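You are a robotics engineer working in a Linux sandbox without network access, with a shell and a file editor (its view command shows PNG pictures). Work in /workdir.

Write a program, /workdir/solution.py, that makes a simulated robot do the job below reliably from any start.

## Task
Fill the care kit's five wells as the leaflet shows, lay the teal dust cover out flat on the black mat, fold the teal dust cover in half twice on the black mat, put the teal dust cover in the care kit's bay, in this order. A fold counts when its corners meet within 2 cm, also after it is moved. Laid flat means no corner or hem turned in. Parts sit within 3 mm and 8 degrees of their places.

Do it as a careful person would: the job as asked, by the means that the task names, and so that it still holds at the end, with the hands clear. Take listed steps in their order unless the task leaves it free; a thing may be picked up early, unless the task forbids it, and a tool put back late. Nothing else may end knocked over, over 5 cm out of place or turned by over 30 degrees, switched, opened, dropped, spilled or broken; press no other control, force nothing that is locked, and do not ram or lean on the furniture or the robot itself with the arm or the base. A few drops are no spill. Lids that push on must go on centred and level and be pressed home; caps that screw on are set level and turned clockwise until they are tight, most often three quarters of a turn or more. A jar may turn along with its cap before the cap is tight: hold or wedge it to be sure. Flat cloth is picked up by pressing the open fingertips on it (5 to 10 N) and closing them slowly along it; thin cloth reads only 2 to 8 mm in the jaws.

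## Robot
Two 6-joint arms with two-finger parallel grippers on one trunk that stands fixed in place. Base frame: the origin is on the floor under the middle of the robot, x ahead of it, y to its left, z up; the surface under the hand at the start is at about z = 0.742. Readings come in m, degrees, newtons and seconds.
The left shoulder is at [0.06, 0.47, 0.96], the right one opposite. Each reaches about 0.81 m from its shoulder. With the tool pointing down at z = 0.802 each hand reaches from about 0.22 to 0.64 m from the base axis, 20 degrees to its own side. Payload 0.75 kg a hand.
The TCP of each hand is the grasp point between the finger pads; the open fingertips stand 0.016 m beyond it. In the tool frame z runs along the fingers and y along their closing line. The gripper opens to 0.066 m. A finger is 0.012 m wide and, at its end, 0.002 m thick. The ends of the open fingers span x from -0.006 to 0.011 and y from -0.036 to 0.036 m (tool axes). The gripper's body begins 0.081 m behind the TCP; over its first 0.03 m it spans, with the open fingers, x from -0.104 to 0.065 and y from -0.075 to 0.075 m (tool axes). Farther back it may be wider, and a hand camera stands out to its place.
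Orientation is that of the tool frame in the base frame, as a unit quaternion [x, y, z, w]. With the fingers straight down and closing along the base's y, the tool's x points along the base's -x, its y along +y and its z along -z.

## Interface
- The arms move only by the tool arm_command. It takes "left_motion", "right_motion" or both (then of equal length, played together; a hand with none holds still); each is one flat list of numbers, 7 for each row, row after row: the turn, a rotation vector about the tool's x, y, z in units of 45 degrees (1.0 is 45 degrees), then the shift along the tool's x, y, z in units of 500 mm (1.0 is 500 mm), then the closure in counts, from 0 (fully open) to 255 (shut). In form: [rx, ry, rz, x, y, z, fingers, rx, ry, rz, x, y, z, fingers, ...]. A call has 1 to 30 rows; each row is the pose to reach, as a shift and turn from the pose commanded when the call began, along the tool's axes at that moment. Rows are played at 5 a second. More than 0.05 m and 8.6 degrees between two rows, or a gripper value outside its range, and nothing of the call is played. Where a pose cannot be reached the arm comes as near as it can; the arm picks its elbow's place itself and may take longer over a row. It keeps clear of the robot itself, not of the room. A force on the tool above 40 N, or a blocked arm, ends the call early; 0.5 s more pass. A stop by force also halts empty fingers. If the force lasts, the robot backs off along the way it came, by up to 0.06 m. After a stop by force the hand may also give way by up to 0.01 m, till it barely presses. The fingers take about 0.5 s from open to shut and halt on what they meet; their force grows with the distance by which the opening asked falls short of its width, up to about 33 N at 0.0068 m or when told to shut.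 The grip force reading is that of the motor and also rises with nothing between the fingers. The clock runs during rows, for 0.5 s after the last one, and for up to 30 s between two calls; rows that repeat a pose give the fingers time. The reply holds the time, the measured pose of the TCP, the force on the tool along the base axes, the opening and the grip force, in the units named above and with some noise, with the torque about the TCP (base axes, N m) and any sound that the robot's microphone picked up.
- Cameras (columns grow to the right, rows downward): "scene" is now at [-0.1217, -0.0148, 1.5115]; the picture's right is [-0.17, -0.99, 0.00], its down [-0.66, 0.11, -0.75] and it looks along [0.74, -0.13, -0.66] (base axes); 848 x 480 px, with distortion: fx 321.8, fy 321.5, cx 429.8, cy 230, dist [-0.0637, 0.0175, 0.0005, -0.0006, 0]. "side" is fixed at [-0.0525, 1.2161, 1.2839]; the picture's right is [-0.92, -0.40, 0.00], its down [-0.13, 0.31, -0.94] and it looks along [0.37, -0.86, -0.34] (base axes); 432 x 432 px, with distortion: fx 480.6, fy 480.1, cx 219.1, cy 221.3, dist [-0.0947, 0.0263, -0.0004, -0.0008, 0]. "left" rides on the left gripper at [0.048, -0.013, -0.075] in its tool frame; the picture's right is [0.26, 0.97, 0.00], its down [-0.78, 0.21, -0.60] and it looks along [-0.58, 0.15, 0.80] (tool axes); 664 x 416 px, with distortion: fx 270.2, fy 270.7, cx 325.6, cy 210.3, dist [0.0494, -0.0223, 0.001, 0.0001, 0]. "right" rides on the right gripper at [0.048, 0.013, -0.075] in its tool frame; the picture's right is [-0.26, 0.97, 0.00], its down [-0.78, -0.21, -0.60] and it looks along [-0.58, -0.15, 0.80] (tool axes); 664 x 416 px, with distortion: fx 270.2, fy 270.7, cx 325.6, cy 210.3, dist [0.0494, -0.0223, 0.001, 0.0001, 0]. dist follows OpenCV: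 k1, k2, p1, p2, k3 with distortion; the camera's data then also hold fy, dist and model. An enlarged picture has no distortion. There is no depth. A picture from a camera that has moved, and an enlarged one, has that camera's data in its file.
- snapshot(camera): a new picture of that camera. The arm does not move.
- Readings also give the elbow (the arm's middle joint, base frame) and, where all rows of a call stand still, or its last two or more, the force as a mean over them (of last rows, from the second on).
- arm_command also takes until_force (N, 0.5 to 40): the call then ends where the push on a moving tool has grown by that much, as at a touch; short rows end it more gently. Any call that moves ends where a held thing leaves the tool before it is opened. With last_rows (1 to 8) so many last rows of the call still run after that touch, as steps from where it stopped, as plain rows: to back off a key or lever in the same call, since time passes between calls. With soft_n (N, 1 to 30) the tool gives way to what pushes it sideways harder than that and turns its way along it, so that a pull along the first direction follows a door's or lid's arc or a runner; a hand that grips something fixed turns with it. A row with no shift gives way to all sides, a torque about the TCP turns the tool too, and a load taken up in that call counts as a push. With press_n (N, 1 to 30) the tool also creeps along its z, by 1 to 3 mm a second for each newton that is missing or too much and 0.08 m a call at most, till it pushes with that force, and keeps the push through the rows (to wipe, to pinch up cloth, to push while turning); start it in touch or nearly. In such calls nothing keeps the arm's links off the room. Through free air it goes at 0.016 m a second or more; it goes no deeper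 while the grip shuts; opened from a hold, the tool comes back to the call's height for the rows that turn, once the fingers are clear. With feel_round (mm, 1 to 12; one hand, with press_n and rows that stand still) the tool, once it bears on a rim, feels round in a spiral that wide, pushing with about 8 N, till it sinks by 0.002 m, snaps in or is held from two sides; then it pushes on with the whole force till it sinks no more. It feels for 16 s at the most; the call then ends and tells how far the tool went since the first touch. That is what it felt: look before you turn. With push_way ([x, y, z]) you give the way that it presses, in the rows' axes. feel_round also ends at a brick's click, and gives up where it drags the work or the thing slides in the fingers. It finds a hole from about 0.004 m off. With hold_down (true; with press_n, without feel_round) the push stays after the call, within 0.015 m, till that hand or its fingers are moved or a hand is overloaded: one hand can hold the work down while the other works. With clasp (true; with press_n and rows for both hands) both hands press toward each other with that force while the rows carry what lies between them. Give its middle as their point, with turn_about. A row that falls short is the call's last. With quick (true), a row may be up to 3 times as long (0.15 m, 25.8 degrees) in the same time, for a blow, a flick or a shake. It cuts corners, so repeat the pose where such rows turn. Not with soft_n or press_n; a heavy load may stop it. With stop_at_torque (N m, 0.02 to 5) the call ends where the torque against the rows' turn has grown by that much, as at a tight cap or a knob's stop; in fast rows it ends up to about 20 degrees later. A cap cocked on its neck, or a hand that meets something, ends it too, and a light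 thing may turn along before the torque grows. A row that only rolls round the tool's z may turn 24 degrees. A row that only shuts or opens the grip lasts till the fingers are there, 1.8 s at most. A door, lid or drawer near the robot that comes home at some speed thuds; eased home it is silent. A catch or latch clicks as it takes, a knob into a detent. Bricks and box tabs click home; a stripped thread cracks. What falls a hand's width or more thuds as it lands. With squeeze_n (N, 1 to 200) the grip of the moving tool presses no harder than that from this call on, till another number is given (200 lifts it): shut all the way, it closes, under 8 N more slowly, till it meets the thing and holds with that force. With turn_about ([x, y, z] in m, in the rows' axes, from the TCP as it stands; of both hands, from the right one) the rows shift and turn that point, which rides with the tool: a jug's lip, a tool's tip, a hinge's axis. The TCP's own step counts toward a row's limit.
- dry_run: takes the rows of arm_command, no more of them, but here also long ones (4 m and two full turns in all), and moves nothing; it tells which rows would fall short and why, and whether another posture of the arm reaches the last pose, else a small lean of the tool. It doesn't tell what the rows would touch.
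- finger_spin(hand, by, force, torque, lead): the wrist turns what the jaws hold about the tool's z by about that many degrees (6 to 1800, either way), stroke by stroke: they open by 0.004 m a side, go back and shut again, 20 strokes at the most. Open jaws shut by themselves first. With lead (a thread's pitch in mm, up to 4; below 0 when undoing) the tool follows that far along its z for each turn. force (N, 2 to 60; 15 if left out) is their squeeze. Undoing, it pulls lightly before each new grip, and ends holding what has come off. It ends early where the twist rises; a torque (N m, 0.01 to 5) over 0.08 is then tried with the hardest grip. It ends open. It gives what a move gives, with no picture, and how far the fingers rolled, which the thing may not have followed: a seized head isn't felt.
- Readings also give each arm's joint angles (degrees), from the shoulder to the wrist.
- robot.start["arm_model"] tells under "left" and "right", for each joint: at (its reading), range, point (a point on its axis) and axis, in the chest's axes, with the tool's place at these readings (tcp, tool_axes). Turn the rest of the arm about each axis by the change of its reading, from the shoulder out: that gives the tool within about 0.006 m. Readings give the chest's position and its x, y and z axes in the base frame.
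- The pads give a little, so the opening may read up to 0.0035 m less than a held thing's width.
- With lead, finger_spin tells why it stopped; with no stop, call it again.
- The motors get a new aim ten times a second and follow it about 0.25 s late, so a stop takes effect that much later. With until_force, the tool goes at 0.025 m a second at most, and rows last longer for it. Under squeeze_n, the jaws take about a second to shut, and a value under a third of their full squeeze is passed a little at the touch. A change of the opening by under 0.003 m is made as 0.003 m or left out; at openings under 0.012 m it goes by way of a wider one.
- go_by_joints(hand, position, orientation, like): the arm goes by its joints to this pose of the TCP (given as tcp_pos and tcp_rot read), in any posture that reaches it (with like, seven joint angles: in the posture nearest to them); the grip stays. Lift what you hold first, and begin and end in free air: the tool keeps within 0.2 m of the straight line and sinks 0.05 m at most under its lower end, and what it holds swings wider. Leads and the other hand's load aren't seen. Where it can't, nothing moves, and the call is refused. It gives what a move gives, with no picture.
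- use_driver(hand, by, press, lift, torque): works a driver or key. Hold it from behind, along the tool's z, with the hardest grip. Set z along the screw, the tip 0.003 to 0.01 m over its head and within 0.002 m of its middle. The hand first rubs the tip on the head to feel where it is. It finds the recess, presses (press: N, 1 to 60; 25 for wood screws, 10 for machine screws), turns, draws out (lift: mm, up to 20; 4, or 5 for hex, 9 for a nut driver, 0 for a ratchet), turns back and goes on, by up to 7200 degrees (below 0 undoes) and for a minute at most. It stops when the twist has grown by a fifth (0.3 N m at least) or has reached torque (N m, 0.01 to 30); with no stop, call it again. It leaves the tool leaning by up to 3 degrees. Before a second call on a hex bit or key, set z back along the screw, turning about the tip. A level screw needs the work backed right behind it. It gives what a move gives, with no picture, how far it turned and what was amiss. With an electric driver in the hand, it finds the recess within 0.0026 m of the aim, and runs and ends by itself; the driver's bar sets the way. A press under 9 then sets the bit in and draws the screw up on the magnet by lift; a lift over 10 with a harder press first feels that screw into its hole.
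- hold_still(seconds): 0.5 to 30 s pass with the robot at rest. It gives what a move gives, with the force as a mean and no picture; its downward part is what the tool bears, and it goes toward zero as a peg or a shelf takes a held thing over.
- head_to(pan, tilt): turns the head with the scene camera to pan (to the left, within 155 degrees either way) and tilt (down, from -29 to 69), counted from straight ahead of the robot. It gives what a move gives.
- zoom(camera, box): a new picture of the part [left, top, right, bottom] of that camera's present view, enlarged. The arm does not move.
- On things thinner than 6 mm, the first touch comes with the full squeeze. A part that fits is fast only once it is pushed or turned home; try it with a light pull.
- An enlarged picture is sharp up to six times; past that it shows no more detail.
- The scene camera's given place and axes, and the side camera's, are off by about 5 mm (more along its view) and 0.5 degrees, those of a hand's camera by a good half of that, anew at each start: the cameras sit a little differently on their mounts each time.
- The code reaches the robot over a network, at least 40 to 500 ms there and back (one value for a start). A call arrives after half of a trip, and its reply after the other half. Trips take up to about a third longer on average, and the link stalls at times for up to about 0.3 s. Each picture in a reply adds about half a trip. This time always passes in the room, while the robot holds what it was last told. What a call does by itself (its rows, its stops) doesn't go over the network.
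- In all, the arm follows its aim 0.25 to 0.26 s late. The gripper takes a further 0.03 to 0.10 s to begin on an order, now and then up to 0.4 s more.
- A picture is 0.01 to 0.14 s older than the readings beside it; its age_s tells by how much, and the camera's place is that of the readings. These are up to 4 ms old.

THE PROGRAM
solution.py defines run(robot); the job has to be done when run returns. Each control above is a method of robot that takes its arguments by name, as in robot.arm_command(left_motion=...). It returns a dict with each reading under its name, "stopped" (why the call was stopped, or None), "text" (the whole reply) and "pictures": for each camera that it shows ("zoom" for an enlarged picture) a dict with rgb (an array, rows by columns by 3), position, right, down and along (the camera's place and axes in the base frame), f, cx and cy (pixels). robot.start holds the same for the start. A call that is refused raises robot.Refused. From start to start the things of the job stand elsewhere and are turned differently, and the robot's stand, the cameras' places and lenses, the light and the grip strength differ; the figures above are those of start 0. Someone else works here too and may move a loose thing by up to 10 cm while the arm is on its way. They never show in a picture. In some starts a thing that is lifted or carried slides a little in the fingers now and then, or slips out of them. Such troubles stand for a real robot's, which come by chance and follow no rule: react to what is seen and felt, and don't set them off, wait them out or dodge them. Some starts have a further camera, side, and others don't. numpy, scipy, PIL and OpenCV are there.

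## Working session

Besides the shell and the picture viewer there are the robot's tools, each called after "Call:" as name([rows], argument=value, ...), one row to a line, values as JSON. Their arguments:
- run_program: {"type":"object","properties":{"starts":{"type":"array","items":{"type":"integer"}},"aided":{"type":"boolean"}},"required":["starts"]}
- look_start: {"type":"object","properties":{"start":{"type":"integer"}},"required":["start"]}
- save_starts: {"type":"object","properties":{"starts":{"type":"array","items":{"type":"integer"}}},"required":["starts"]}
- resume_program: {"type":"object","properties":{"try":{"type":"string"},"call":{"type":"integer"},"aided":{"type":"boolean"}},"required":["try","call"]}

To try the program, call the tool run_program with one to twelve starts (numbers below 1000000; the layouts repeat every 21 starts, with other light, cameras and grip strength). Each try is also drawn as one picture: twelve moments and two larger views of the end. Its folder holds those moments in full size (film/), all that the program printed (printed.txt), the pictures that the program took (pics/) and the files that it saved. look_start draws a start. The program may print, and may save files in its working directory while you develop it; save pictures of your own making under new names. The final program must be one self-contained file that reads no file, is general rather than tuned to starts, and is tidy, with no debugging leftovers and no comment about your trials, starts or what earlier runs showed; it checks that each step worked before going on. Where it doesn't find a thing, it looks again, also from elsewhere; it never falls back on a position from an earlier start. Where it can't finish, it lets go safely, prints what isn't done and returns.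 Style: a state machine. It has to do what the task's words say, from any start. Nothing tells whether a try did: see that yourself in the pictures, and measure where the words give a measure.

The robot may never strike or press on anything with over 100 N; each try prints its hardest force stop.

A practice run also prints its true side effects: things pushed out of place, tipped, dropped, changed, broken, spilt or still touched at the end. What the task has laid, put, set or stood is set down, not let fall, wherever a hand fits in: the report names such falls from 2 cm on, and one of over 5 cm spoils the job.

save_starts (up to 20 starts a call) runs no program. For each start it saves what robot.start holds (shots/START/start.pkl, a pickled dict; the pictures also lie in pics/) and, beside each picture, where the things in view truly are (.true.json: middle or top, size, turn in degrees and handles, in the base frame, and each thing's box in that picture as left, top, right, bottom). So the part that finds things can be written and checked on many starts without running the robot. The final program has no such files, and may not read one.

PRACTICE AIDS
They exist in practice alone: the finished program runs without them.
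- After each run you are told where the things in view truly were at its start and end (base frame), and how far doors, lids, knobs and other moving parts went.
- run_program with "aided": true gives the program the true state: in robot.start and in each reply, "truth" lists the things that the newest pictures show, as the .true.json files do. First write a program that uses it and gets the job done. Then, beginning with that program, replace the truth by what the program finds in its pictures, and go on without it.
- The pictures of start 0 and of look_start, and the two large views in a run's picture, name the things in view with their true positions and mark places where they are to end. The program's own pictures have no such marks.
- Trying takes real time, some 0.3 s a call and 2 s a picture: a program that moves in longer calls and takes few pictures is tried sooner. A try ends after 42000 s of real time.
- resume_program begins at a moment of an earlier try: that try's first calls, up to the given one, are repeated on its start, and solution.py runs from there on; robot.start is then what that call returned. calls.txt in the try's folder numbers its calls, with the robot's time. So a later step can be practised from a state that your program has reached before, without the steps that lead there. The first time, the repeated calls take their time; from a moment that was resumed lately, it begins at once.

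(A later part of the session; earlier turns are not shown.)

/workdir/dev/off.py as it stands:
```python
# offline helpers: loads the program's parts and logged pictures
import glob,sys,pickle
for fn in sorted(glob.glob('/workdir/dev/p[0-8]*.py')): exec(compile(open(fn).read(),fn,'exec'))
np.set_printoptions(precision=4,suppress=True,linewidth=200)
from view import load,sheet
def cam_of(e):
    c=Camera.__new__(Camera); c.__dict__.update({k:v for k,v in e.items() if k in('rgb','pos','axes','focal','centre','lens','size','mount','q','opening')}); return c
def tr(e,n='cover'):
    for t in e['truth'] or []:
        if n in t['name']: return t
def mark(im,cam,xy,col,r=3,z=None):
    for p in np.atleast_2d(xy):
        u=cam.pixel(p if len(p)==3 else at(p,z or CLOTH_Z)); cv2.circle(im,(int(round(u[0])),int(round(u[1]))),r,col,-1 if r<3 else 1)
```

```bash
cd /workdir/dev; sed -n 298,370p p8_job.py; cat p7_moves.py p7_pinch.py
```

```text
        for depth in (0.002, 0.005):
            if self.lower(Place(goal.foot - depth * UP, goal.axis), 2) > 0.0015:
                break
        seen = self.load.place
        self.places[self.number] = Place(at(seen.foot, goal.foot[2]), goal.axis)
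        self.release(clear_opening(ITEMS[self.number]))
        return "plan_item" if stands(goal) and self.tries[self.number] == 1 else "next_item"

    def feel_for_well(self):
        """Lets the foot of the load circle on the rim till it sinks; True if it has."""
        rig, load, name = self.rig, self.load, self.move.name
        rig.move({name: [load.arm.pose]})
        rig.send({name: [np.r_[load.arm.aim, load.arm.grip]] * 3}, press_n=9, feel_round=4, push_way=(-load.axis).tolist())
        load.arm.aim, load.arm.adrift = load.arm.q - load.arm.play(load.arm.q)[0], True
        hook("felt", self)
        return not load.review(rig.look(name)) and load.place.foot[2] < WELL_Z - 0.003

    def insert(self):
        """Lowers the container into its well, feeling for it if it meets the rim, and presses it home."""
        rig, number, load, name = self.rig, self.number, self.load, self.move.name
        for height, rows in ((0.015, 3), (0.007, 2)):
            self.lower(self.kit.seat(number, WELL_Z + height), rows)
        rig.settle({name: load.pose_for(self.kit.seat(number, WELL_Z + 0.005), self.move.put)}, 0.0008, 2)
        blocked = any(self.lower(self.kit.seat(number, WELL_Z - depth), 2) > 0.0027 for depth in (0.0, 0.0035, 0.008))
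        if not blocked or self.feel_for_well():
            for depth in (0.002, 0.005):
                if self.lower(Place(at(load.place.foot, FLOOR_Z - depth), UP), 3) > 0.002:
                    break
            camera = rig.look(name)
            hook("home", self, camera)
            if not load.review(camera) and load.place.foot[2] < FLOOR_Z + 0.012:
                self.places[number] = self.kit.seat(number)
                self.packed.add(number)
                self.release(clear_opening(load.item, True))
                self.blocks = self.around(None) + [self.kit.block]
                return "next_item"
        self.tries[number] += 1
        if self.tries[number] >= 7:
            raise Trouble(f"the {load.item.name} does not go into its well")
        return "deliver"

    def recover_item(self):
        """Puts back what the hand still holds, and starts on the container afresh."""
        if self.load is not None and self.load.held():
            place = self.places[self.number]
            self.bring(Place(place.foot + 0.02 * UP, place.axis), self.move.take)
            self.move = self.move._replace(goal=place, put=self.move.take, packs=False)
            self.set_down()
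        elif self.load is not None:
            self.release(clear_opening(self.load.item))
            self.rig.wait(2.0)
        return "next_item"

    # ------------------------------------------------------------ spreading the cloth

    def see_cloth(self, tag):
        for grow in ((0.04, 0.08), (0.2, 0.45)):
            camera = self.rig.enlarge(at(self.mat.place((MAT_HALF + grow) * [[-1, -1], [1, -1], [1, 1], [-1, 1]]), MAT_Z))
            self.cloth = find_cloth(camera)
            hook("see", self, camera, tag)
            if self.cloth is not None and (self.holder or not self.cloth.cut_off):
                break
        if self.cloth is None:
            raise Trouble("the dust cover is not in sight")
        return self.cloth

    def lies_flat(self, cloth):
        """True if the silhouette is the whole rectangle, on the mat and with four sharp corners."""
        if cloth.area < 0.985 * CLOTH.prod():
            return False
        corners, tips = cloth.hem_corners(), cloth.corners()
        sides = length(corners - np.roll(corners, -1, 0)) - np.tile(CLOTH, 2)
        blunt = ((corners - tips) * unit(corners - cloth.centre)).sum(1)

# ---------------------------------------------------------------- handling the containers

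SQUEEZE = 24.0

# the hand, how high on the item and how deep it grips, its axes there and at the goal, the goal, and whether that is a well
Move = collections.namedtuple("Move", "name height depth take put goal packs")


def swing_onto(start, end):
    """The shortest turn that takes one direction onto another."""
    normal = cross(start, end)
    return rot(unit(normal) * math.atan2(length(normal), start @ end))


def stands(place):
    return place.axis[2] > 0.8


def grip_pose(place, axes, height, depth):
    """The pose in which the fingers reach so deep past the item's axis, at this height on it."""
    return tip_pose(place.foot + height * place.axis + depth * axes[:, 2], axes)


def best_grip(arm, place, tilt, height, depth, opening, blocks):
    """The best axes for a hand that is tilted so far against the item's axis: (cost, axes) or None."""
    options, frame = [], swing_onto(UP, place.axis)
    for azimuth in heading(place.axis) + np.arange(0, 360, 15):
        axes = frame @ attitude(azimuth, tilt)
        pose = grip_pose(place, axes, height, depth)
        swing, stretch = wrap(azimuth_of(axes) - arm.bearing(pose[0])), arm.stretch(*pose)
        if axes[2, 2] < -0.55 and abs(axes[2, 1]) < 0.2 and abs(swing) < 140 and 0.24 < stretch < 0.583:
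            gap = hand_gap(pose, opening, blocks)
            if gap > 0.003:
                view = least_gap(blocks, np.linspace(place.foot, pose[0] + axes @ CAMERA_PLACE + 0.03 * UP, 12))
                cost = (8 * (1 + axes[2, 2]) + (swing / 90) ** 2 + 60 * max(stretch - 0.565, 0)
                        + 200 * max(0.016 - gap, 0) + 150 * np.clip(0.012 - view, 0, 0.02))
                options.append((cost, axes, pose))
    for cost, axes, pose in sorted(options, key=lambda option: option[0]):
        q = arm.posture(*pose)
        if q is not None and abs(q[5]) < 2.6 and q[4] > 0.3 and forearm_gap(arm, q, blocks) > 0.01:
            return cost, axes
    return None


def clear_opening(item, packs=False):
    return min(2 * item.radius + (0.009 if packs else 0.022), FULL_OPENING)


def plan_move(arms, item, place, goal, blocks, packs=False):
    """The best way for one of these arms to take the item from its place to the goal; or None."""
    if stands(place):
        tilts, height, depth = range(0, 30 if packs else 50, 10), item.grip, 0.007
    else:
        tilts = (-45, 45, -36, 36, -54, 54) if stands(goal) else (-90, 90, -70, 70, -55, 55)
        height, depth = item.height / 2, min(item.radius - 0.004, 0.01)
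    moves = []
    for arm, tilt in itertools.product(arms, tilts):
        take = best_grip(arm, place, tilt, height, depth, clear_opening(item), blocks)
        put = take and best_grip(arm, goal, tilt, height, depth, clear_opening(item, packs), blocks)
        if put:
            moves.append((take[0] + put[0], Move(arm.name, height, depth, take[1], put[1], goal, packs)))
    return min(moves, key=lambda move: move[0])[1] if moves else None


def grips(arm, item):
    return abs(arm.opening - 2 * item.radius + 0.001) < 0.006


class Load:
    """An item in a hand: its place in the tool's frame, and how its near side looks from the hand camera."""

    def __init__(self, arm, item, place, camera):
        self.arm, self.item = arm, item
        pos, axes = arm.pose
        self.foot, self.axis = (place.foot - pos) @ axes * [1, 0, 1], unit(place.axis @ axes * [1, 0, 1])
        self.facing = unit(cross(cross(self.axis, CAMERA_PLACE - self.foot), self.axis))
        self.marks = self.markings(camera, self.foot, self.axis, self.facing)

    @property
    def place(self):
        pos, axes = self.arm.pose
        return Place(pos + axes @ self.foot, axes @ self.axis)

    @property
    def points(self):
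        return hull_points(self.item, Place(self.foot, self.axis))

    def held(self):
        return grips(self.arm, self.item)

    def pose_for(self, place, axes):
        """The tool's pose, with axes near these, that brings the item to this place."""
        axes = swing_onto(axes @ self.axis, place.axis) @ axes
        return place.foot - axes @ self.foot, axes

    def markings(self, camera, feet, axis, facing):
        """The changes of shade along lines up the item's near side, for each of these places of its foot."""
        pos, axes = self.arm.pose
        angles = np.radians(np.linspace(-50, 50, 15))[:, None, None]
        lines = (self.item.radius * (np.cos(angles) * facing + np.sin(angles) * cross(axis, facing))
                 + np.outer(np.arange(0.003, self.item.rings[-1][0] + 0.004, 0.001), axis))
        shades = sample(np.log(camera.rgb.min(2) + 20.0), camera.pixel(pos + (feet[..., None, None, :] + lines) @ axes.T), 0.0)
        changes = np.tanh(8 * ndimage.gaussian_filter1d(shades, 1.0, order=1, mode="nearest"))
        return unit(changes.reshape(*feet.shape[:-1], -1))

    def review(self, camera):
        """Finds out from the hand's picture how the item has slid in the fingers; True if it has swung in them."""
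        options, slides, pivot = [], np.arange(-0.024, 0.0241, 0.0005), TIP - [0.0, 0.0, 0.007]
        for swing in (degrees for degrees in range(-45, 46) if not 0 < abs(degrees) < 5):
            turn = rot([0.0, math.radians(swing), 0.0])
            feet = pivot + (self.foot - pivot + np.outer(slides, self.axis)) @ turn.T
            match = self.markings(camera, feet, turn @ self.axis, turn @ self.facing) @ self.marks - 3 * abs(slides)
            options.append((match.max() - 0.12 * bool(swing), feet[match.argmax()], turn, swing))
        match, foot, turn, swing = max(options, key=lambda option: option[0])
        hook("review", self, match, foot, swing)
        if match > 0.4:
            self.foot, self.axis, self.facing = foot, turn @ self.axis, turn @ self.facing
        return match > 0.4 and swing != 0

# ---------------------------------------------------------------- handling the cloth

STIFFNESS = np.array([340.0, 340.0, 340.0, 100.0, 100.0, 100.0])  # N m a radian, for each joint
PRESS = 7.0
LAYER = 0.002


class Slip(Trouble):
    """What a hand held has left it."""


class Pinch:
    """Where and how a hand pinches cloth.

    layers counts the cloth under the finger on the tool's -y and +y side; still is the side (-1 or 1) whose
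    finger stays put while the other sweeps, or 0 if both move.
    """

    def __init__(self, point, azimuth, tilt, opening, layers, still=0, cost=0.0):
        self.point, self.azimuth, self.tilt, self.opening = np.array(point[:2], float), azimuth, tilt, opening
        self.layers, self.still, self.cost = layers, still, cost
        self.base = MAT_Z

    def pose(self, rise=0.0, opening=None):
        """The tool's pose once the jaws have closed to this opening."""
        opening = max(self.opening if opening is None else opening, 2 * LAYER * max(*self.layers, 1))
        low, high = (max(LAYER * count - 0.001, 0.0006) for count in self.layers)
        bank = float(np.clip((high - low) / opening, -0.12, 0.12))
        centre = self.point + self.still * way(self.azimuth + 90) * (self.opening - opening) / 2
        level = (low + high) / 2 + self.still * (high - low - bank * opening) / 2
        level += 0.005 * abs(math.sin(math.radians(self.tilt)))
        return tip_pose(at(centre, self.base + level + rise), attitude(self.azimuth, self.tilt, math.degrees(bank)))

    def shut(self):
        """Where the fingers meet."""
        return self.point + self.still * way(self.azimuth + 90) * self.opening / 2


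def azimuth_of(axes):
    return heading(axes[:, 1]) - 90


def upright(arm, tip, azimuth):
    """The pose with the fingers' ends at tip, as upright as the reach and as near the azimuth as the wrist allows."""
    bearing = arm.bearing(tip)
    return leaned(arm, np.asarray(tip, float), attitude(bearing + np.clip(wrap(azimuth - bearing), -120, 120)))


def pinch_options(arm, point, jaw_way, opening, layers, still, blocks, cost=0.0):
    """The ways, best first, in which the arm can pinch with jaws that close along jaw_way."""
    options = []
    for flip in (1, -1):
        azimuth = jaw_way - 90 * flip
        swing = wrap(azimuth - arm.bearing(point))
        for tilt in (-40, -34, -28, -20, -10, 0, 10, 20, 28, 34, 40) if abs(swing) < 145 else ():
            plan = Pinch(point, azimuth, tilt, opening, layers[::flip], still * flip)
            stretch = [arm.stretch(*plan.pose(0.0, width)) for width in (opening, 0.0)]
            plan.cost = cost + (tilt / 25) ** 2 + (swing / 80) ** 2 + max(0, max(stretch) - 0.57) * 80
            if min(stretch) > 0.24 and max(stretch) < 0.588:
                options.append(plan)
    for plan in sorted(options, key=lambda plan: plan.cost):
        if hand_gap(plan.pose(), opening, blocks) > 0.005:
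            q = arm.posture(*plan.pose())
            if q is not None and abs(q[5]) < 2.6 and q[4] > 0.3 and forearm_gap(arm, q, blocks) > 0.01:
                yield plan


def plan_pinch(arm, outline, spot, jaw_way, blocks, weight=1.0):
    """The best way for this arm to pinch the cloth at the spot, with jaws closing about along jaw_way; or None."""
    plans = []
    for off in sorted(range(-60, 61, 10), key=abs):
        cost = weight * (off / 20) ** 2
        if all(cost < plan.cost for plan in plans):
            point, opening = outline.bite(spot, jaw_way + off, 0.056)
            layers = (outline.inside(point + np.outer([-1, 1], way(jaw_way + off)) * opening / 2) > 0).astype(int)
            plans += itertools.islice(pinch_options(arm, point, jaw_way + off, opening, layers, layers[1] - layers[0],
                                                    blocks, cost), 1)
    return min(plans, key=lambda plan: plan.cost, default=None)


def plan_tip_pinch(arm, outline, tip, blocks):
    """A pinch astride a pointed tip, or across the edge of a blunt one."""
    pointed = tip.angle < 118
    spot = tip.point + tip.inward * (0.022 if tip.angle < 85 else 0.016)
    return plan_pinch(arm, outline, spot, heading(tip.inward) + 90 * pointed, blocks, weight=1.0 if pointed else 0.3)


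def holds(arm):
    return arm.grip > 250 and arm.opening > 0.0003


def pressed(rig, postures, openings, forces):
    """Rows that follow the postures while the jaws change and the fingertips press down with these forces."""
    tracks = {}
    for name, track in postures.items():
        tracks[name] = rig.aims(name, track, openings.get(name))
        for row, q, force in zip(tracks[name], track[1:], np.linspace(*forces, len(track))[1:]):
            pos, _, points, ways = rig[name].chain(q)
            row[:6] -= force * Arm.jacobian(pos, points, ways)[2] / STIFFNESS
    return tracks


def touch_down(rig, poses, force):
    """Lowers the fingertips to these poses and presses; returns the postures at which they touch."""
    descent = rig.trace({name: [pose] for name, pose in poses.items()}, 0.035, 36)
    tracks = pressed(rig, descent, {}, (0.0, 0.0))
    for name, track in tracks.items():
        pos, _, points, ways = rig[name].chain(descent[name][-1])
        track.append(track[-1] - np.r_[force * Arm.jacobian(pos, points, ways)[2] / STIFFNESS, 0])
    rig.send(tracks)
    return {name: track[-1] for name, track in descent.items()}


def dab(rig, spots, blocks=None, layers=1):
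    """Presses cloth flat at these spots with shut fingers; without blocks, the hands go straight there."""
    def poses(rise):
        return {name: upright(rig[name], at(spot, MAT_Z + rise), rig[name].bearing(spot)) for name, spot in spots.items()}

    above = {name: [pose] for name, pose in poses(0.04).items()}
    if blocks is None:
        rig.move(above, opening=0.0)
    else:
        travel(rig, poses(0.04), blocks, 0.0)
    touch_down(rig, poses(0.001 + layers * LAYER), 5.0)
    rig.move(above, 0.08)


def pinch(rig, plans, blocks):
    """Presses the open fingertips down, closes them slowly and lifts a little; returns the hands that hold cloth."""
    travel(rig, {name: plan.pose(0.035) for name, plan in plans.items()}, blocks,
           {name: plan.opening for name, plan in plans.items()})
    return pinch_here(rig, plans)


def pinch_here(rig, plans):
    hook("hover", rig, plans)
    postures = {name: [q] for name, q in touch_down(rig, {name: plan.pose() for name, plan in plans.items()}, PRESS).items()}
    hook("down", rig, plans)
    for share in np.linspace(1, 0, 17)[1:]:
        for name, plan in plans.items():
            q = rig[name].solve(*plan.pose(0.0, share * plan.opening), postures[name][-1])
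            postures[name].append(postures[name][-1] if q is None else q)
    tracks = pressed(rig, postures, dict.fromkeys(plans, 0.0), (PRESS, 0.7 * PRESS))
    while tracks and not rig.send(tracks):
        done = max(int(min(np.interp(-rig[name].opening, [-plan.opening, 0], [0, 16]) for name, plan in plans.items())),
                   20 - len(next(iter(tracks.values()))))
        tracks = {name: track[done - 16:] for name, track in tracks.items()} if done < 16 else None
    hook("shut", rig, plans)
    rig.jaws(plans, 0.0)
    for _ in range(3):
        if rig.move({name: [plan.pose(0.035, 0.0)] for name, plan in plans.items()}, speed=0.05, opening=0.0):
            break
    hook("lift", rig, plans)
    return [name for name in plans if holds(rig[name])]


def carry_along(rig, postures, holders=None):
    """Moves hands, of which these or all hold something, and goes on after a stop as long as they still hold it."""
    for _ in range(4):
        arrived = rig.follow(postures)
        if not all(holds(rig[name]) for name in holders or postures):
            raise Slip("the load slipped out of the fingers")
        if arrived:
            return
        done = int(np.argmin(sum(length(np.array(track) - rig[name].q) for name, track in postures.items())))
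        postures = {name: [rig[name].q] + track[min(done + 1, len(track) - 1):] for name, track in postures.items()}
    raise Trouble(f"the hand keeps being stopped: {rig.stopped}")


def carry(rig, paths, speed=0.13):
    carry_along(rig, rig.trace(paths, speed, 36))


def held_path(rig, pinches, steps, floors=None):
    """Poses that carry what these pinches hold, taut and as one piece, through steps of (place, rise, turn).

    floors gives the least rise for a hand that has to stay higher.
    """
    poses = {name: plan.pose(0.0, 0.0) for name, plan in pinches.items()}
    tips = {name: pos + axes @ TIP for name, (pos, axes) in poses.items()}
    middle, paths = np.mean(list(tips.values()), 0), {}
    for name, (_, axes) in poses.items():
        offset = tips[name] - middle + 0.0013 * unit(tips[name] - middle)
        turns = [rot(UP * math.radians(turn)) for *_, turn in steps]
        floor = (floors or {}).get(name, 0.0)
        paths[name] = [leaned(rig[name], at(place, middle[2] + max(rise, floor)) + turn @ offset, turn @ axes, 0.585)
                       for (place, rise, _), turn in zip(steps, turns)]
    return paths


def let_go(rig, aways, opening=0.03):
    """Opens the jaws, each toward the given direction while its other finger stays put, and lifts them clear."""
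    starts = {}
    for name, away in aways.items():
        axes = rig[name].pose[1]
        shift = axes[:, 1] * float(np.clip(3 * (at(away, 0.0) @ axes[:, 1]), -1, 1)) * opening / 2
        starts[name] = rig[name].tip + at(shift, max(shift[2], 0.0) + 0.001), axes
    rig.move({name: [leaned(rig[name], tip, axes, 0.588)] for name, (tip, axes) in starts.items()}, 0.02, opening=opening)
    rig.move({name: [leaned(rig[name], tip + at(aways[name] * out, up), axes, 0.588) for out, up in ((0.004, 0.025), (0.01, 0.06))]
              for name, (tip, axes) in starts.items()}, speed=0.08, opening=opening)
```

```bash
cd /workdir/dev; cat devkit.py p4_plan.py; cat mock34.py e3.py
```

```text
# ================= DEV
import pickle, time, os, json, io, glob
np.set_printoptions(precision=4,suppress=True,linewidth=200)
class Spy:
    def __init__(s,robot): s._r=robot; s.start=robot.start; s.Refused=robot.Refused; s.n=0; s.truth=robot.start.get('truth'); s.t=robot.start.get('t',0); s.last=robot.start
    def __getattr__(s,k):
        f=getattr(s._r,k)
        def g(**kw):
            s.n+=1; r=f(**kw)
            if r.get('truth'): s.truth=r['truth']
            if 't' in r: s.t=r['t']; s.last=r
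            if r.get('stopped'): print('   [stopped]',s.n,r['stopped'])
            for line in str(r.get('text','')).split('\n'):
                if 'out of reach' in line: print('   [reply]',s.n,line[:200])
            for key in r:
                if 'short' in key or 'sound' in key or 'hear' in key: print('   [reply]',s.n,key,r[key])
            return r
        return g
    def thing(s,n):
        for t in s.truth or []:
            if n in t['name']: return t
LOG=[]
def keep(job,cam,tag,**kw):
    d=dict(cam.__dict__); d.update(tag=tag,n=job.rig.robot.n,truth=job.rig.robot.truth,poses={h:(*job.rig[h].pose,job.rig[h].opening) for h in HANDS},**kw)
    with open('log.pkl','ab') as f: pickle.dump(d,f)
    return cam
def start_key(robot):
    s=robot.start['pictures']['scene']; return '%.1f_%.1f_%.1f'%(s['f'],s['cx'],s['cy'])
def ckpt(job,**kw):
    rig=job.rig; spy=rig.robot; rig.robot=None; head=rig.head
    if head is not None: rig.head=copy.copy(head); rig.head.rgb=None
    with open('ckpt_%d.pkl'%spy.n,'wb') as f: pickle.dump(dict(key=np.r_[spy.t,spy.last['left_tcp_pos'],spy.last['right_tcp_pos']],n=spy.n,blob=dumps(job),kw=kw),f)
    rig.robot=spy; rig.head=head
class _P(pickle.Pickler):
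    def persistent_id(s,o):
        if isinstance(o,type) and globals().get(o.__name__) is o and o.__module__==Job.__module__: return o.__name__
class _U(pickle.Unpickler):
    def persistent_load(s,n): return globals()[n]
def dumps(o):
    b=io.BytesIO(); _P(b,protocol=2).dump(o); return b.getvalue()
def loads(b): return _U(io.BytesIO(b)).load()
def resumed(robot):
    st=robot.start; key=np.r_[st['t'],st['left_tcp_pos'],st['right_tcp_pos']]; best=None
    for fn in glob.glob('/workdir/runs/*/ckpt_*.pkl'):
        d=pickle.load(open(fn,'rb')); e=abs(d['key']-key)@np.r_[.01,np.ones(6)]
        if best is None or e<best[0]: best=e,fn,d
    print('resumed from',best[:2]); job=loads(best[2]['blob']); spy=Spy(robot); spy.n=best[2]['n']; job.rig.robot=spy; job.rig.note(dict(st,stopped=None)); job.kw=best[2]['kw']
    return spy,job,job.rig
def use_cal(job,fn):
    d=pickle.load(open(fn,'rb')); rig=job.rig
    for h in HANDS: rig[h].fit=d[h]
    job.mat=Mat(*d['mat']); rig.head_turn,rig.head_shift=d['head']; rig.look('scene')
def quick_setup(robot):
    if robot.start['t']>0: return resumed(robot)
    spy=Spy(robot); job=Job(spy); rig=job.rig; fn='/workdir/dev/cache/cal_%s.pkl'%start_key(robot)
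    job.survey()
    if os.path.exists(fn): use_cal(job,fn)
    else:
        job.calibrate(); d={h:rig[h].fit for h in HANDS}; d['mat']=(job.mat.centre,job.mat.turn); d['head']=(rig.head_turn,rig.head_shift)
        pickle.dump(d,open('cal_%s.pkl'%start_key(robot),'wb'))
    return spy,job,rig
def dev_blocks(job):
    c=job.mat.centre; job.kit=Kit([.3285,c[1]-.395],0)
    return [job.kit.block]+[block_of(ITEMS[k],job.kit.seat(k)) for k in range(5)]+(find_leaflet(job.rig.head,job.mat) or [Block(c+[.33,0.03],.85,half=(.1,.25)),Block(c+[.37,0.03],1.01,half=(.08,.25))])
def gaps(job,tag):
    t=job.rig.robot.thing('cover')
    if t is None: return print(tag,'no truth')
    C=np.array(t['own_corners']); D=length(C[:,None]-C[None]); P=length(C[:,None,:2]-C[None,:,:2])
    print('G %-9s n%d t%.0f top %.3f rel %s max %.0f plan %.0f sides %s w %s'%(tag,job.rig.robot.n,job.rig.robot.t,t['top_z'],np.round((C-np.r_[C[:,:2].mean(0),MAT_Z])*1e3).astype(int).tolist(),D.max()*1e3,P.max()*1e3,np.round(length(C-np.roll(C,-1,0))*1e3).astype(int),[round(job.rig[h].opening*1e3,1) for h in HANDS]))
def own(spy): return np.array(spy.thing('cover')['own_corners'])
def status(rig,h,goal=None,tag=''):
    a=rig[h]; p,R=a.pose
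    print('%s n%d t%.1f %s tip'%(tag,rig.robot.n,rig.robot.t,h[0]),a.tip,'' if goal is None else 'err %s %s dq %s'%(((p-goal[0])*1e3).round(1),np.degrees(rotvec(R@goal[1].T)).round(1),np.degrees(a.q-a.solve(*goal,a.q)).round(2)),'F',a.force,'w',a.opening,lean(rig,h))

import builtins
def print(*a,**k):
    with open('out.txt','a') as f: builtins.print(*a,**k,file=f)
def cover(spy):
    t=spy.thing('cover')
    return None if t is None else 'open %.2f top %.3f corners %s'%(t['lies_open'],t['top_z'],t['own_corners'])
_send=Rig.send
def _logged_send(self,tracks,**o):
    ok=_send(self,tracks,**o)
    with open('joints.pkl','ab') as f:
        pickle.dump(dict(n=self.robot.n,ok=ok,moved=list(tracks),**{h:(self[h].aim.copy(),self[h].q.copy(),self[h].force,np.array(self.robot.last[h+'_torque']),self[h].adrift,self[h].jacobian(*[self[h].chain(self[h].q)[i] for i in (0,2,3)]),self[h].load(*[self[h].chain(self[h].q)[i] for i in (0,2,3)])) for h in HANDS}),f)
    return ok
Rig.send=_logged_send
def variant(tag):
    for k in range(100):
        try: os.mkdir('/workdir/dev/cache/var_%s_%d'%(tag,k)); return k
        except FileExistsError: pass
def lean(rig,h): R=rig[h].pose[1]; return 'bank %.2f tilt %.2f'%(np.degrees(np.arcsin(R[2,1])),np.degrees(np.arcsin(R[2,0])))
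def corners_txt(spy):
    t=spy.thing('cover')
    if t is None: return None
    C=np.array(t['own_corners']); return 'open %.2f top %.3f %s sides %s diag %s'%(t['lies_open'],t['top_z'],C.tolist(),length(C-np.roll(C,-1,0)).round(3),length(C[:2]-C[2:]).round(3))
PICS={'hover':False,'down':False,'lift':True}
def item_truth(spy,k):
    t=spy.thing(('tub','bottle','tap tube','gun','vial')[k] if k else 'grease tub'); return t and (t['centre'],t['tilt'])
def in_hand(job):
    t=item_truth(job.rig.robot,job.number); l=job.load
    return t and 'true-believed %s tilt %s believed %.1f'%(((np.array(t[0])-middle_of(l.item,l.place))*1e3).round(0),t[1],np.degrees(np.arccos(min(1,l.place.axis[2]))))
def hook(kind,*a):
    if kind=='kit': job,cam,sh=a; keep(job,cam,'kit'); print('  kit',job.kit.centre,round(job.kit.turn,2),sh.round(2),'true bay',(job.rig.robot.thing('bay') or {}).get('top'))
    elif kind=='left': keep(a[0],a[1],'left')
    elif kind=='seated' and (length(a[2])>.004 or a[3]<.38): job,k,d,sh=a; print('  seated?',k,(d*1e3).round(1),round(sh,2),item_truth(job.rig.robot,k))
    elif kind=='found':
        job,k,f=a
        if job.places[k].axis[2]<.99 or max(x[0] for x in f)<1.5: print('  found',k,[round(x[0],2) for x in f],job.places[k],item_truth(job.rig.robot,k))
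    elif kind=='plan': v=a[0].move; print('  PLAN',a[0].number,v.name,'packs' if v.packs else v.goal,'lean %.0f az %.0f > %.0f'%(np.degrees(np.arccos(min(1,-v.take[2,2]))),azimuth_of(v.take),azimuth_of(v.put)))
    elif kind=='grasp': job,cam,p,q,sh=a; keep(job,cam,'grasp%d%s'%(job.number,job.move.name[0])); print('  hover shift',((q.foot-p.foot)*1e3).round(1),'share %.2f'%sh,q.axis,item_truth(job.rig.robot,job.number))
    elif kind=='at': job,pose=a; print('  at err',((job.load.arm.pose[0]-pose[0])*1e3).round(1),'hold',job.load.foot,job.load.axis)
    elif kind=='over': job,cam=a; keep(job,cam,'over%d%s'%(job.number,job.move.name[0]),load=tuple(job.load.place)); print('  over w %.4f'%job.load.arm.opening,in_hand(job))
    elif kind=='review': l,m,f,sw=a; print('  review match %.2f slide %.1f swing %d'%(m,(f-l.foot)@l.axis*1e3,sw))
    elif kind in('held','home'):
        job=a[0]; cam=a[1]; keep(job,cam,'%s%d%s'%(kind,job.number,job.move.name[0]),load=tuple(job.load.place)); print('  ',kind,in_hand(job))
    elif kind=='astray': rig,h,q=a; print('  ASTRAY',h,np.degrees(rig[h].q-q).round(1))
    elif kind=='wells': job,k,sh=a; print('  wells',((k.seat(job.number).foot-job.kit.seat(job.number).foot)*1e3).round(1),round(k.turn-job.kit.turn,2),sh.round(2))
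    elif kind=='lowered': job,p=a; l=job.load; print('  lowered %.3f err'%p.foot[2],((l.place.foot-p.foot)*1e3).round(1),'tilt',np.degrees(l.place.axis[:2]).round(1),'F',l.arm.force,'w',l.arm.opening)
    elif kind=='felt': print('  FELT',in_hand(a[0]))
    elif kind in('hover','down','shut','lift'):
        rig,P=a
        for h,p in P.items():
            if kind=='hover': print('  PINCH',h,'cost %.2f'%p.cost,p.point,'w %.3f az %.0f tilt %.0f'%(p.opening,p.azimuth,p.tilt),p.layers,p.still)
            else: status(rig,h,None,'  '+kind+' off %s'%((rig[h].pose[0]-p.pose(.035*(kind=='lift'),None if kind=='down' else 0)[0])*1e3).round(1))
            if PICS.get(kind): keep(JOB,rig.look(h),kind+h[0])
    elif kind=='open':
        rig,P=a; print('  opened',corners_txt(rig.robot))
        for h in P: keep(JOB,rig.look(h),kind+h[0])
    elif kind=='see':
        job,cam,tag=a; keep(job,cam,tag); print('SEE',tag,job.rig.robot.n,corners_txt(job.rig.robot),'area',job.cloth and round(job.cloth.area,4))
        if tag in('strip','rough','packet'): gaps(job,tag); print('   rect',job.cloth.rectangle())
    elif kind=='stage':
        gaps(a[0],a[1])
        if a[1]=='laid' and len(a[0].pinches)==2: keep(a[0],a[0].rig.enlarge(at(a[0].mat.place([[-.2,-.5 if a[0].mat.centre[1]>0 else -.28],[.15,-.28],[.15,.25],[-.2,.25]]),MAT_Z)),'strip'); [keep(a[0],a[0].rig.look(h),'strip'+h[0]) for h in HANDS]
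    elif kind=='jib':
        job,O,ex,ey=a; F=np.array([at(ex,0),at(unit(ey),0),UP]); O=at(O,MAT_Z)
        print('  JIB tip',(F@(job.rig['right'].tip-O)*1e3).round().astype(int),'corners',((own(job.rig.robot)-O)@F.T*1e3).round().astype(int).tolist())
    elif kind=='half':
        job=a[0]; m=(job.rig['left'].tip+job.rig['right'].tip)/2; keep(job,job.rig.enlarge(np.array([m+[dx,dy,dz] for dx in(-.17,.15) for dy in(-.27,.27) for dz in(0,-.1)])),'half'); gaps(job,'half')
    elif kind=='ridge':
        gaps(a[0],'ridge')
    elif kind=='hanging' and not PICS.get('hanging'): gaps(a[0],'hanging')
    elif kind=='hanging':
        job=a[0]; m=(job.rig['left'].tip+job.rig['right'].tip)/2; d=job.rig['left'].tip-m; d=d+unit(d)*.04; keep(job,job.rig.enlarge(np.array([m+d+[0,0,.02],m-d+[0,0,.02],m+d+[-.02,0,-.19],m-d+[-.02,0,-.19]])),'hanging'); gaps(job,'hanging')
    elif kind=='hung':
        job=a[0]; y=job.mat.centre[1]; keep(job,job.rig.enlarge(np.array([[.205,y-.28,1.02],[.205,y+.28,1.02],[.205,y,.72]])),'hung'); print('HUNG',corners_txt(job.rig.robot),[job.rig[h].opening for h in HANDS])
    elif kind=='folded':
        job,goals=a
        for h in goals: status(job.rig,h,None,'  folded goal %s'%goals[h]); keep(job,job.rig.look(h),'folded'+h[0])
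        print('  ',corners_txt(job.rig.robot))
    elif kind=='bay':
        job=a[0]; x,y=job.kit.bay; keep(job,job.rig.enlarge(at([[x-.25,y-.16],[x-.25,y+.16],[x+.2,y-.16],[x+.2,y+.16]],MAT_Z)),'bay'); print('BAY',corners_txt(job.rig.robot)); gaps(job,'bay')
ITEM_STATES=('next_item','search','plan_item','grasp','deliver','set_down','insert','recover_item')
def drive(job,state,limit,until=()):
    global JOB; JOB=job; spy=job.rig.robot; import traceback; fails=0
    while state and spy.t<limit and state not in until:
        print('== STATE',state,spy.n,'t %.0f'%spy.t); ckpt(job,state=state)
        try: state=getattr(job,state)()
        except Trouble as e:
            print('SLIP' if isinstance(e,Slip) else 'TROUBLE',e); fails+=1
            state=None if state.startswith('recover') or fails>9 else 'recover_item' if state in ITEM_STATES else 'recover'
        except Exception: print(traceback.format_exc()); break
    print('== END',state,spy.n,spy.t); ckpt(job,state=state)

# ---------------------------------------------------------------- keeping clear of things

def box_points(low, high, step=0.025):
    """Points on the faces of a box."""
    axes = [np.linspace(a, b, max(2, round((b - a) / step) + 1)) for a, b in zip(low, high)]
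    points = np.stack(np.meshgrid(*axes), -1).reshape(-1, 3)
    return points[(np.isclose(points, low) | np.isclose(points, high)).any(1)]


HAND_BOXES = np.array([[[-0.104, -0.075, -0.13], [0.065, 0.075, -0.081]],  # gripper body
                       [[0.034, -0.028, -0.09], [0.063, 0.028, -0.06]],  # hand camera
                       [[-0.04, -0.04, -0.24], [0.04, 0.04, -0.13]]])  # wrist
BODY_POINTS = np.vstack([box_points(*box) for box in HAND_BOXES])


def finger_points(opening):
    depth = np.array([0.0, 0.008, 0.018, 0.03, 0.045, 0.06, 0.08])
    return np.vstack([np.c_[TIP[0] + sx * (0.006 + 0.2 * depth),
                            sy * (opening / 2 + outer * (0.003 + 0.4 * depth)), TIP[2] - depth]
                      for sx in (-1, 0, 1) for sy in (-1, 1) for outer in (0, 1)])


class Block:
    """Something that stands on the table: a rounded rectangle in plan, up to a height."""

    def __init__(self, centre, top, radius=0.0, half=(0.0, 0.0), turn=0.0):
        self.centre, self.top, self.radius, self.half = np.array(centre[:2], float), top, radius, np.array(half, float)
        self.axes = np.array([way(turn), way(turn + 90)])

    def aside(self, xy):
        """Distance in plan."""
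        return length(np.maximum(abs((xy[..., :2] - self.centre) @ self.axes.T) - self.half, 0)) - self.radius

    def gap(self, points):
        aside, above = self.aside(points), points[..., 2] - self.top
        return np.hypot(np.maximum(aside, 0), np.maximum(above, 0)) + np.minimum(np.maximum(aside, above), 0)


class Heap(Block):
    """Crumpled cloth, within its silhouette."""

    def __init__(self, outline):
        super().__init__(outline.centre, MAT_Z + 0.075)
        self.outline = outline

    def aside(self, xy):
        return np.maximum(-self.outline.inside(xy), length(xy[..., :2] - self.centre) - 0.25)


def least_gap(blocks, points):
    return min((float(block.gap(points).min()) for block in blocks), default=1.0)


def hand_gap(pose, opening, blocks):
    """The least distance from the hand to the blocks, and from all of it but the fingers to the mat."""
    body = pose[0] + BODY_POINTS @ pose[1].T
    fingers = pose[0] + finger_points(opening) @ pose[1].T
    return min(body[:, 2].min() - MAT_Z, least_gap(blocks, np.vstack([body, fingers])))


def forearm_gap(arm, q, blocks):
    points = arm.true_chain(q)[2]
    line = np.linspace(points[2], points[4], 8)
    return min(line[:, 2].min() - MAT_Z, least_gap(blocks, line)) - 0.045


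def between_hands(first, second, opening=0.03):
    """The least distance between two hands."""
    if length(first[0] - second[0]) > 0.55:
        return 0.1
    gaps = []
    for one, two in ((first, second), (second, first)):
        local = (one[0] + np.vstack([BODY_POINTS, finger_points(opening)]) @ one[1].T - two[0]) @ two[1]
        for low, high in HAND_BOXES:
            gaps.append(length(np.maximum(np.maximum(low - local, local - high), 0)).min())
    return min(min(gaps), length(first[0] - second[0]) - opening - 0.02)


def leaned(arm, tip, axes, stretch=0.575):
    """The pose with the fingers' ends at tip, its axes swung away from the shoulder just enough to reach there."""
    pivot = at(-normal_of(way(arm.bearing(tip))), 0.0)
    poses = [tip_pose(tip, rot(pivot * math.radians(swing)) @ axes) for swing in range(0, 112, 2)]
    stretches = np.array([arm.stretch(*pose) for pose in poses])
    return poses[int(np.argmax(stretches <= max(stretch, stretches.min())))]


def lifted(arm, pose, z):
    """The pose, raised to at least this height of the fingers' ends."""
    tip = pose[0] + pose[1] @ TIP
    return leaned(arm, at(tip, z), pose[1], max(0.585, arm.stretch(*pose))) if tip[2] < z else pose


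def route(rig, goals, blocks, floors, load=None):
    """Postures that take hands up, across at the lowest clear one of these heights, and down to their goal poses.

    load holds the points, in the tool's frame, of what a hand carries.
    """
    best = None
    for floor in floors:
        try:
            rise = rig.trace({name: [lifted(rig[name], rig[name].pose, floor)] for name in goals}, 0.2, 38)
            above = {name: rig[name].posture(*lifted(rig[name], goal, floor)) for name, goal in goals.items()}
            if any(q is None for q in above.values()):
                continue
            descent = rig.trace({name: [goal] for name, goal in goals.items()}, 0.18, 38, above)
        except Trouble:
            continue
        rows = 1 + int(max(np.max(abs(above[name] - rise[name][-1]) / np.radians([4.5, 5, 7, 8, 8, 8])) for name in goals))
        across = {name: np.linspace(rise[name][-1], above[name], rows + 1) for name in goals}
        gap = 1.0
        for k in range(rows + 1):
            poses = {name: rig[name].true_chain(across[name][k] if name in goals else rig[name].q)[:2] for name in HANDS}
            gap = min([gap, between_hands(*poses.values())] + [hand_gap(poses[name], 0.05, blocks) for name in goals])
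            for name in goals if load is not None else ():
                points = poses[name][0] + load @ poses[name][1].T
                gap = min(gap, least_gap(blocks, points), points[:, 2].min() - MAT_Z)
        if best is None or gap > best[0]:
            best = gap, {name: rise[name][:-1] + list(across[name]) + descent[name][1:] for name in goals}
        if gap > 0.018:
            break
    if best is None or best[0] < 0.005:
        raise Trouble("there is no clear way for the hand")
    return best[1]


def travel(rig, goals, blocks, opening=None, floor=0.9):
    """Takes empty hands up, across and down to their goal poses."""
    for name in goals:
        arm = rig[name]
        if arm.adrift:
            rig.move({name: [lifted(arm, arm.pose, floor)]})
            rig.jump(name, arm.q)
    postures = route(rig, goals, blocks, (floor, floor + 0.07, floor + 0.15))
    if not rig.follow(postures, opening):
        raise Trouble(f"the hand was stopped on its way: {rig.stopped}")
    rig.arrive(postures)

from mock import *
import os,re
src=open(sys.argv[1]).read()
class Fake:
    def __getattr__(s,k): return lambda *a,**k:None
G=off.__dict__
for k in('keep','gaps','status','strip_pic','corners_txt'): G[k]=lambda *a,**k:None
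Rig.enlarge=lambda *a:None; exec(src,G); G['strip_pic']=lambda *a:None; Rig.look=lambda *a:None
DECK=Block((0,0),.895,half=(.157,.8))
for c in eval(sys.argv[2]) if len(sys.argv)>2 else (.12,.07,-.08,-.18):
    m,job=make(0,c); print('=====',c); y=c-.015*np.sign(c)+.005
    job.cloth=find_cloth(top_camera(rect(.315,.615,y-.22,y+.22),c)); state='fold_once'
    def own(r): return np.array([[.31,.145*np.sign(c),.74]]*2+[[0,0,1]]*2)
    G['own']=own
    while state:
        try:
            k0=len(m.trace); s0=state; state=getattr(job,state)()
            T=m.trace[k0:] or [m.q]; P=[{h:m.A[h].chain(r[h])[:2] for h in HANDS} for r in T]
            g=min(hand_gap(p[h],.03,job.blocks[1:]) for p in P for h in HANDS); B=[between_hands(*p.values(),0.) for p in P]; b=min(B); print('      b at',np.argmin(B),len(B))
            d=min((least_gap([DECK],p[h][0]+np.vstack([BODY_POINTS,finger_points(.02)])@p[h][1].T),h,i) for i,p in enumerate(P) for h in HANDS)
            print('  ',s0,'t%.0f gap %.0f between %.0f deck %.3f %s %d'%(m.t,g*1e3,b*1e3,*d),*['%s dq4 %.2f q5 %.2f q6 %.2f q4 %.2f lean %.0f'%(h,abs(np.diff([r[h][3] for r in T])).max(),min(abs(r[h][4]) for r in T),max(abs(r[h][5]) for r in T),max(abs(r[h][3]) for r in T),np.degrees(np.arccos(-max(p[h][1][2,2] for p in P)))) for h in HANDS])
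        except Exception: traceback.print_exc(limit=-4); break
from off import *
def corner_axes(s,hd,roll,dip=45): return attitude(hd*s,90-dip)@rot([0,0,-s*math.radians(90-roll)])
def flat(tip,A,opening): return tip_pose(np.asarray(tip)+A[:,1]*np.sign(A[2,1])*opening/2,A)
def fp(opening):
    depth=np.arange(0,.08,.002)
    return np.vstack([np.c_[TIP[0]+sx*(0.006+0.2*depth),sy*(opening/2+outer*(0.002+0.4*depth)),TIP[2]-depth] for sx in(-1,0,1) for sy in(-1,1) for outer in(0,.5,1)])
T=Block((.75,0),.74,half=(.5,2))
for hd,dip,roll in((-117,45,0),(-105,45,0),(-105,55,0),(-108,55,0),(-105,45,-15),(-105,45,15),(-105,55,15),(-110,60,0)):
    A=corner_axes(1,hd,roll,dip); out=[]
    for x in(.222,.226,.23,.234,.238):
        for d in np.arange(-.01,.04,.001):
            p,_=flat([x,0,MAT_Z-d],A,.05)
            if T.gap(p+fp(.05)@A.T).min()<0 or T.gap(p+BODY_POINTS@A.T).min()<0: break
        out.append(round(d*1e3))
    p,_=flat([.23,0,MAT_Z-.015],A,.05); print(hd,dip,roll,out,'wrist',(p-.2*A[:,2]).round(3))
```

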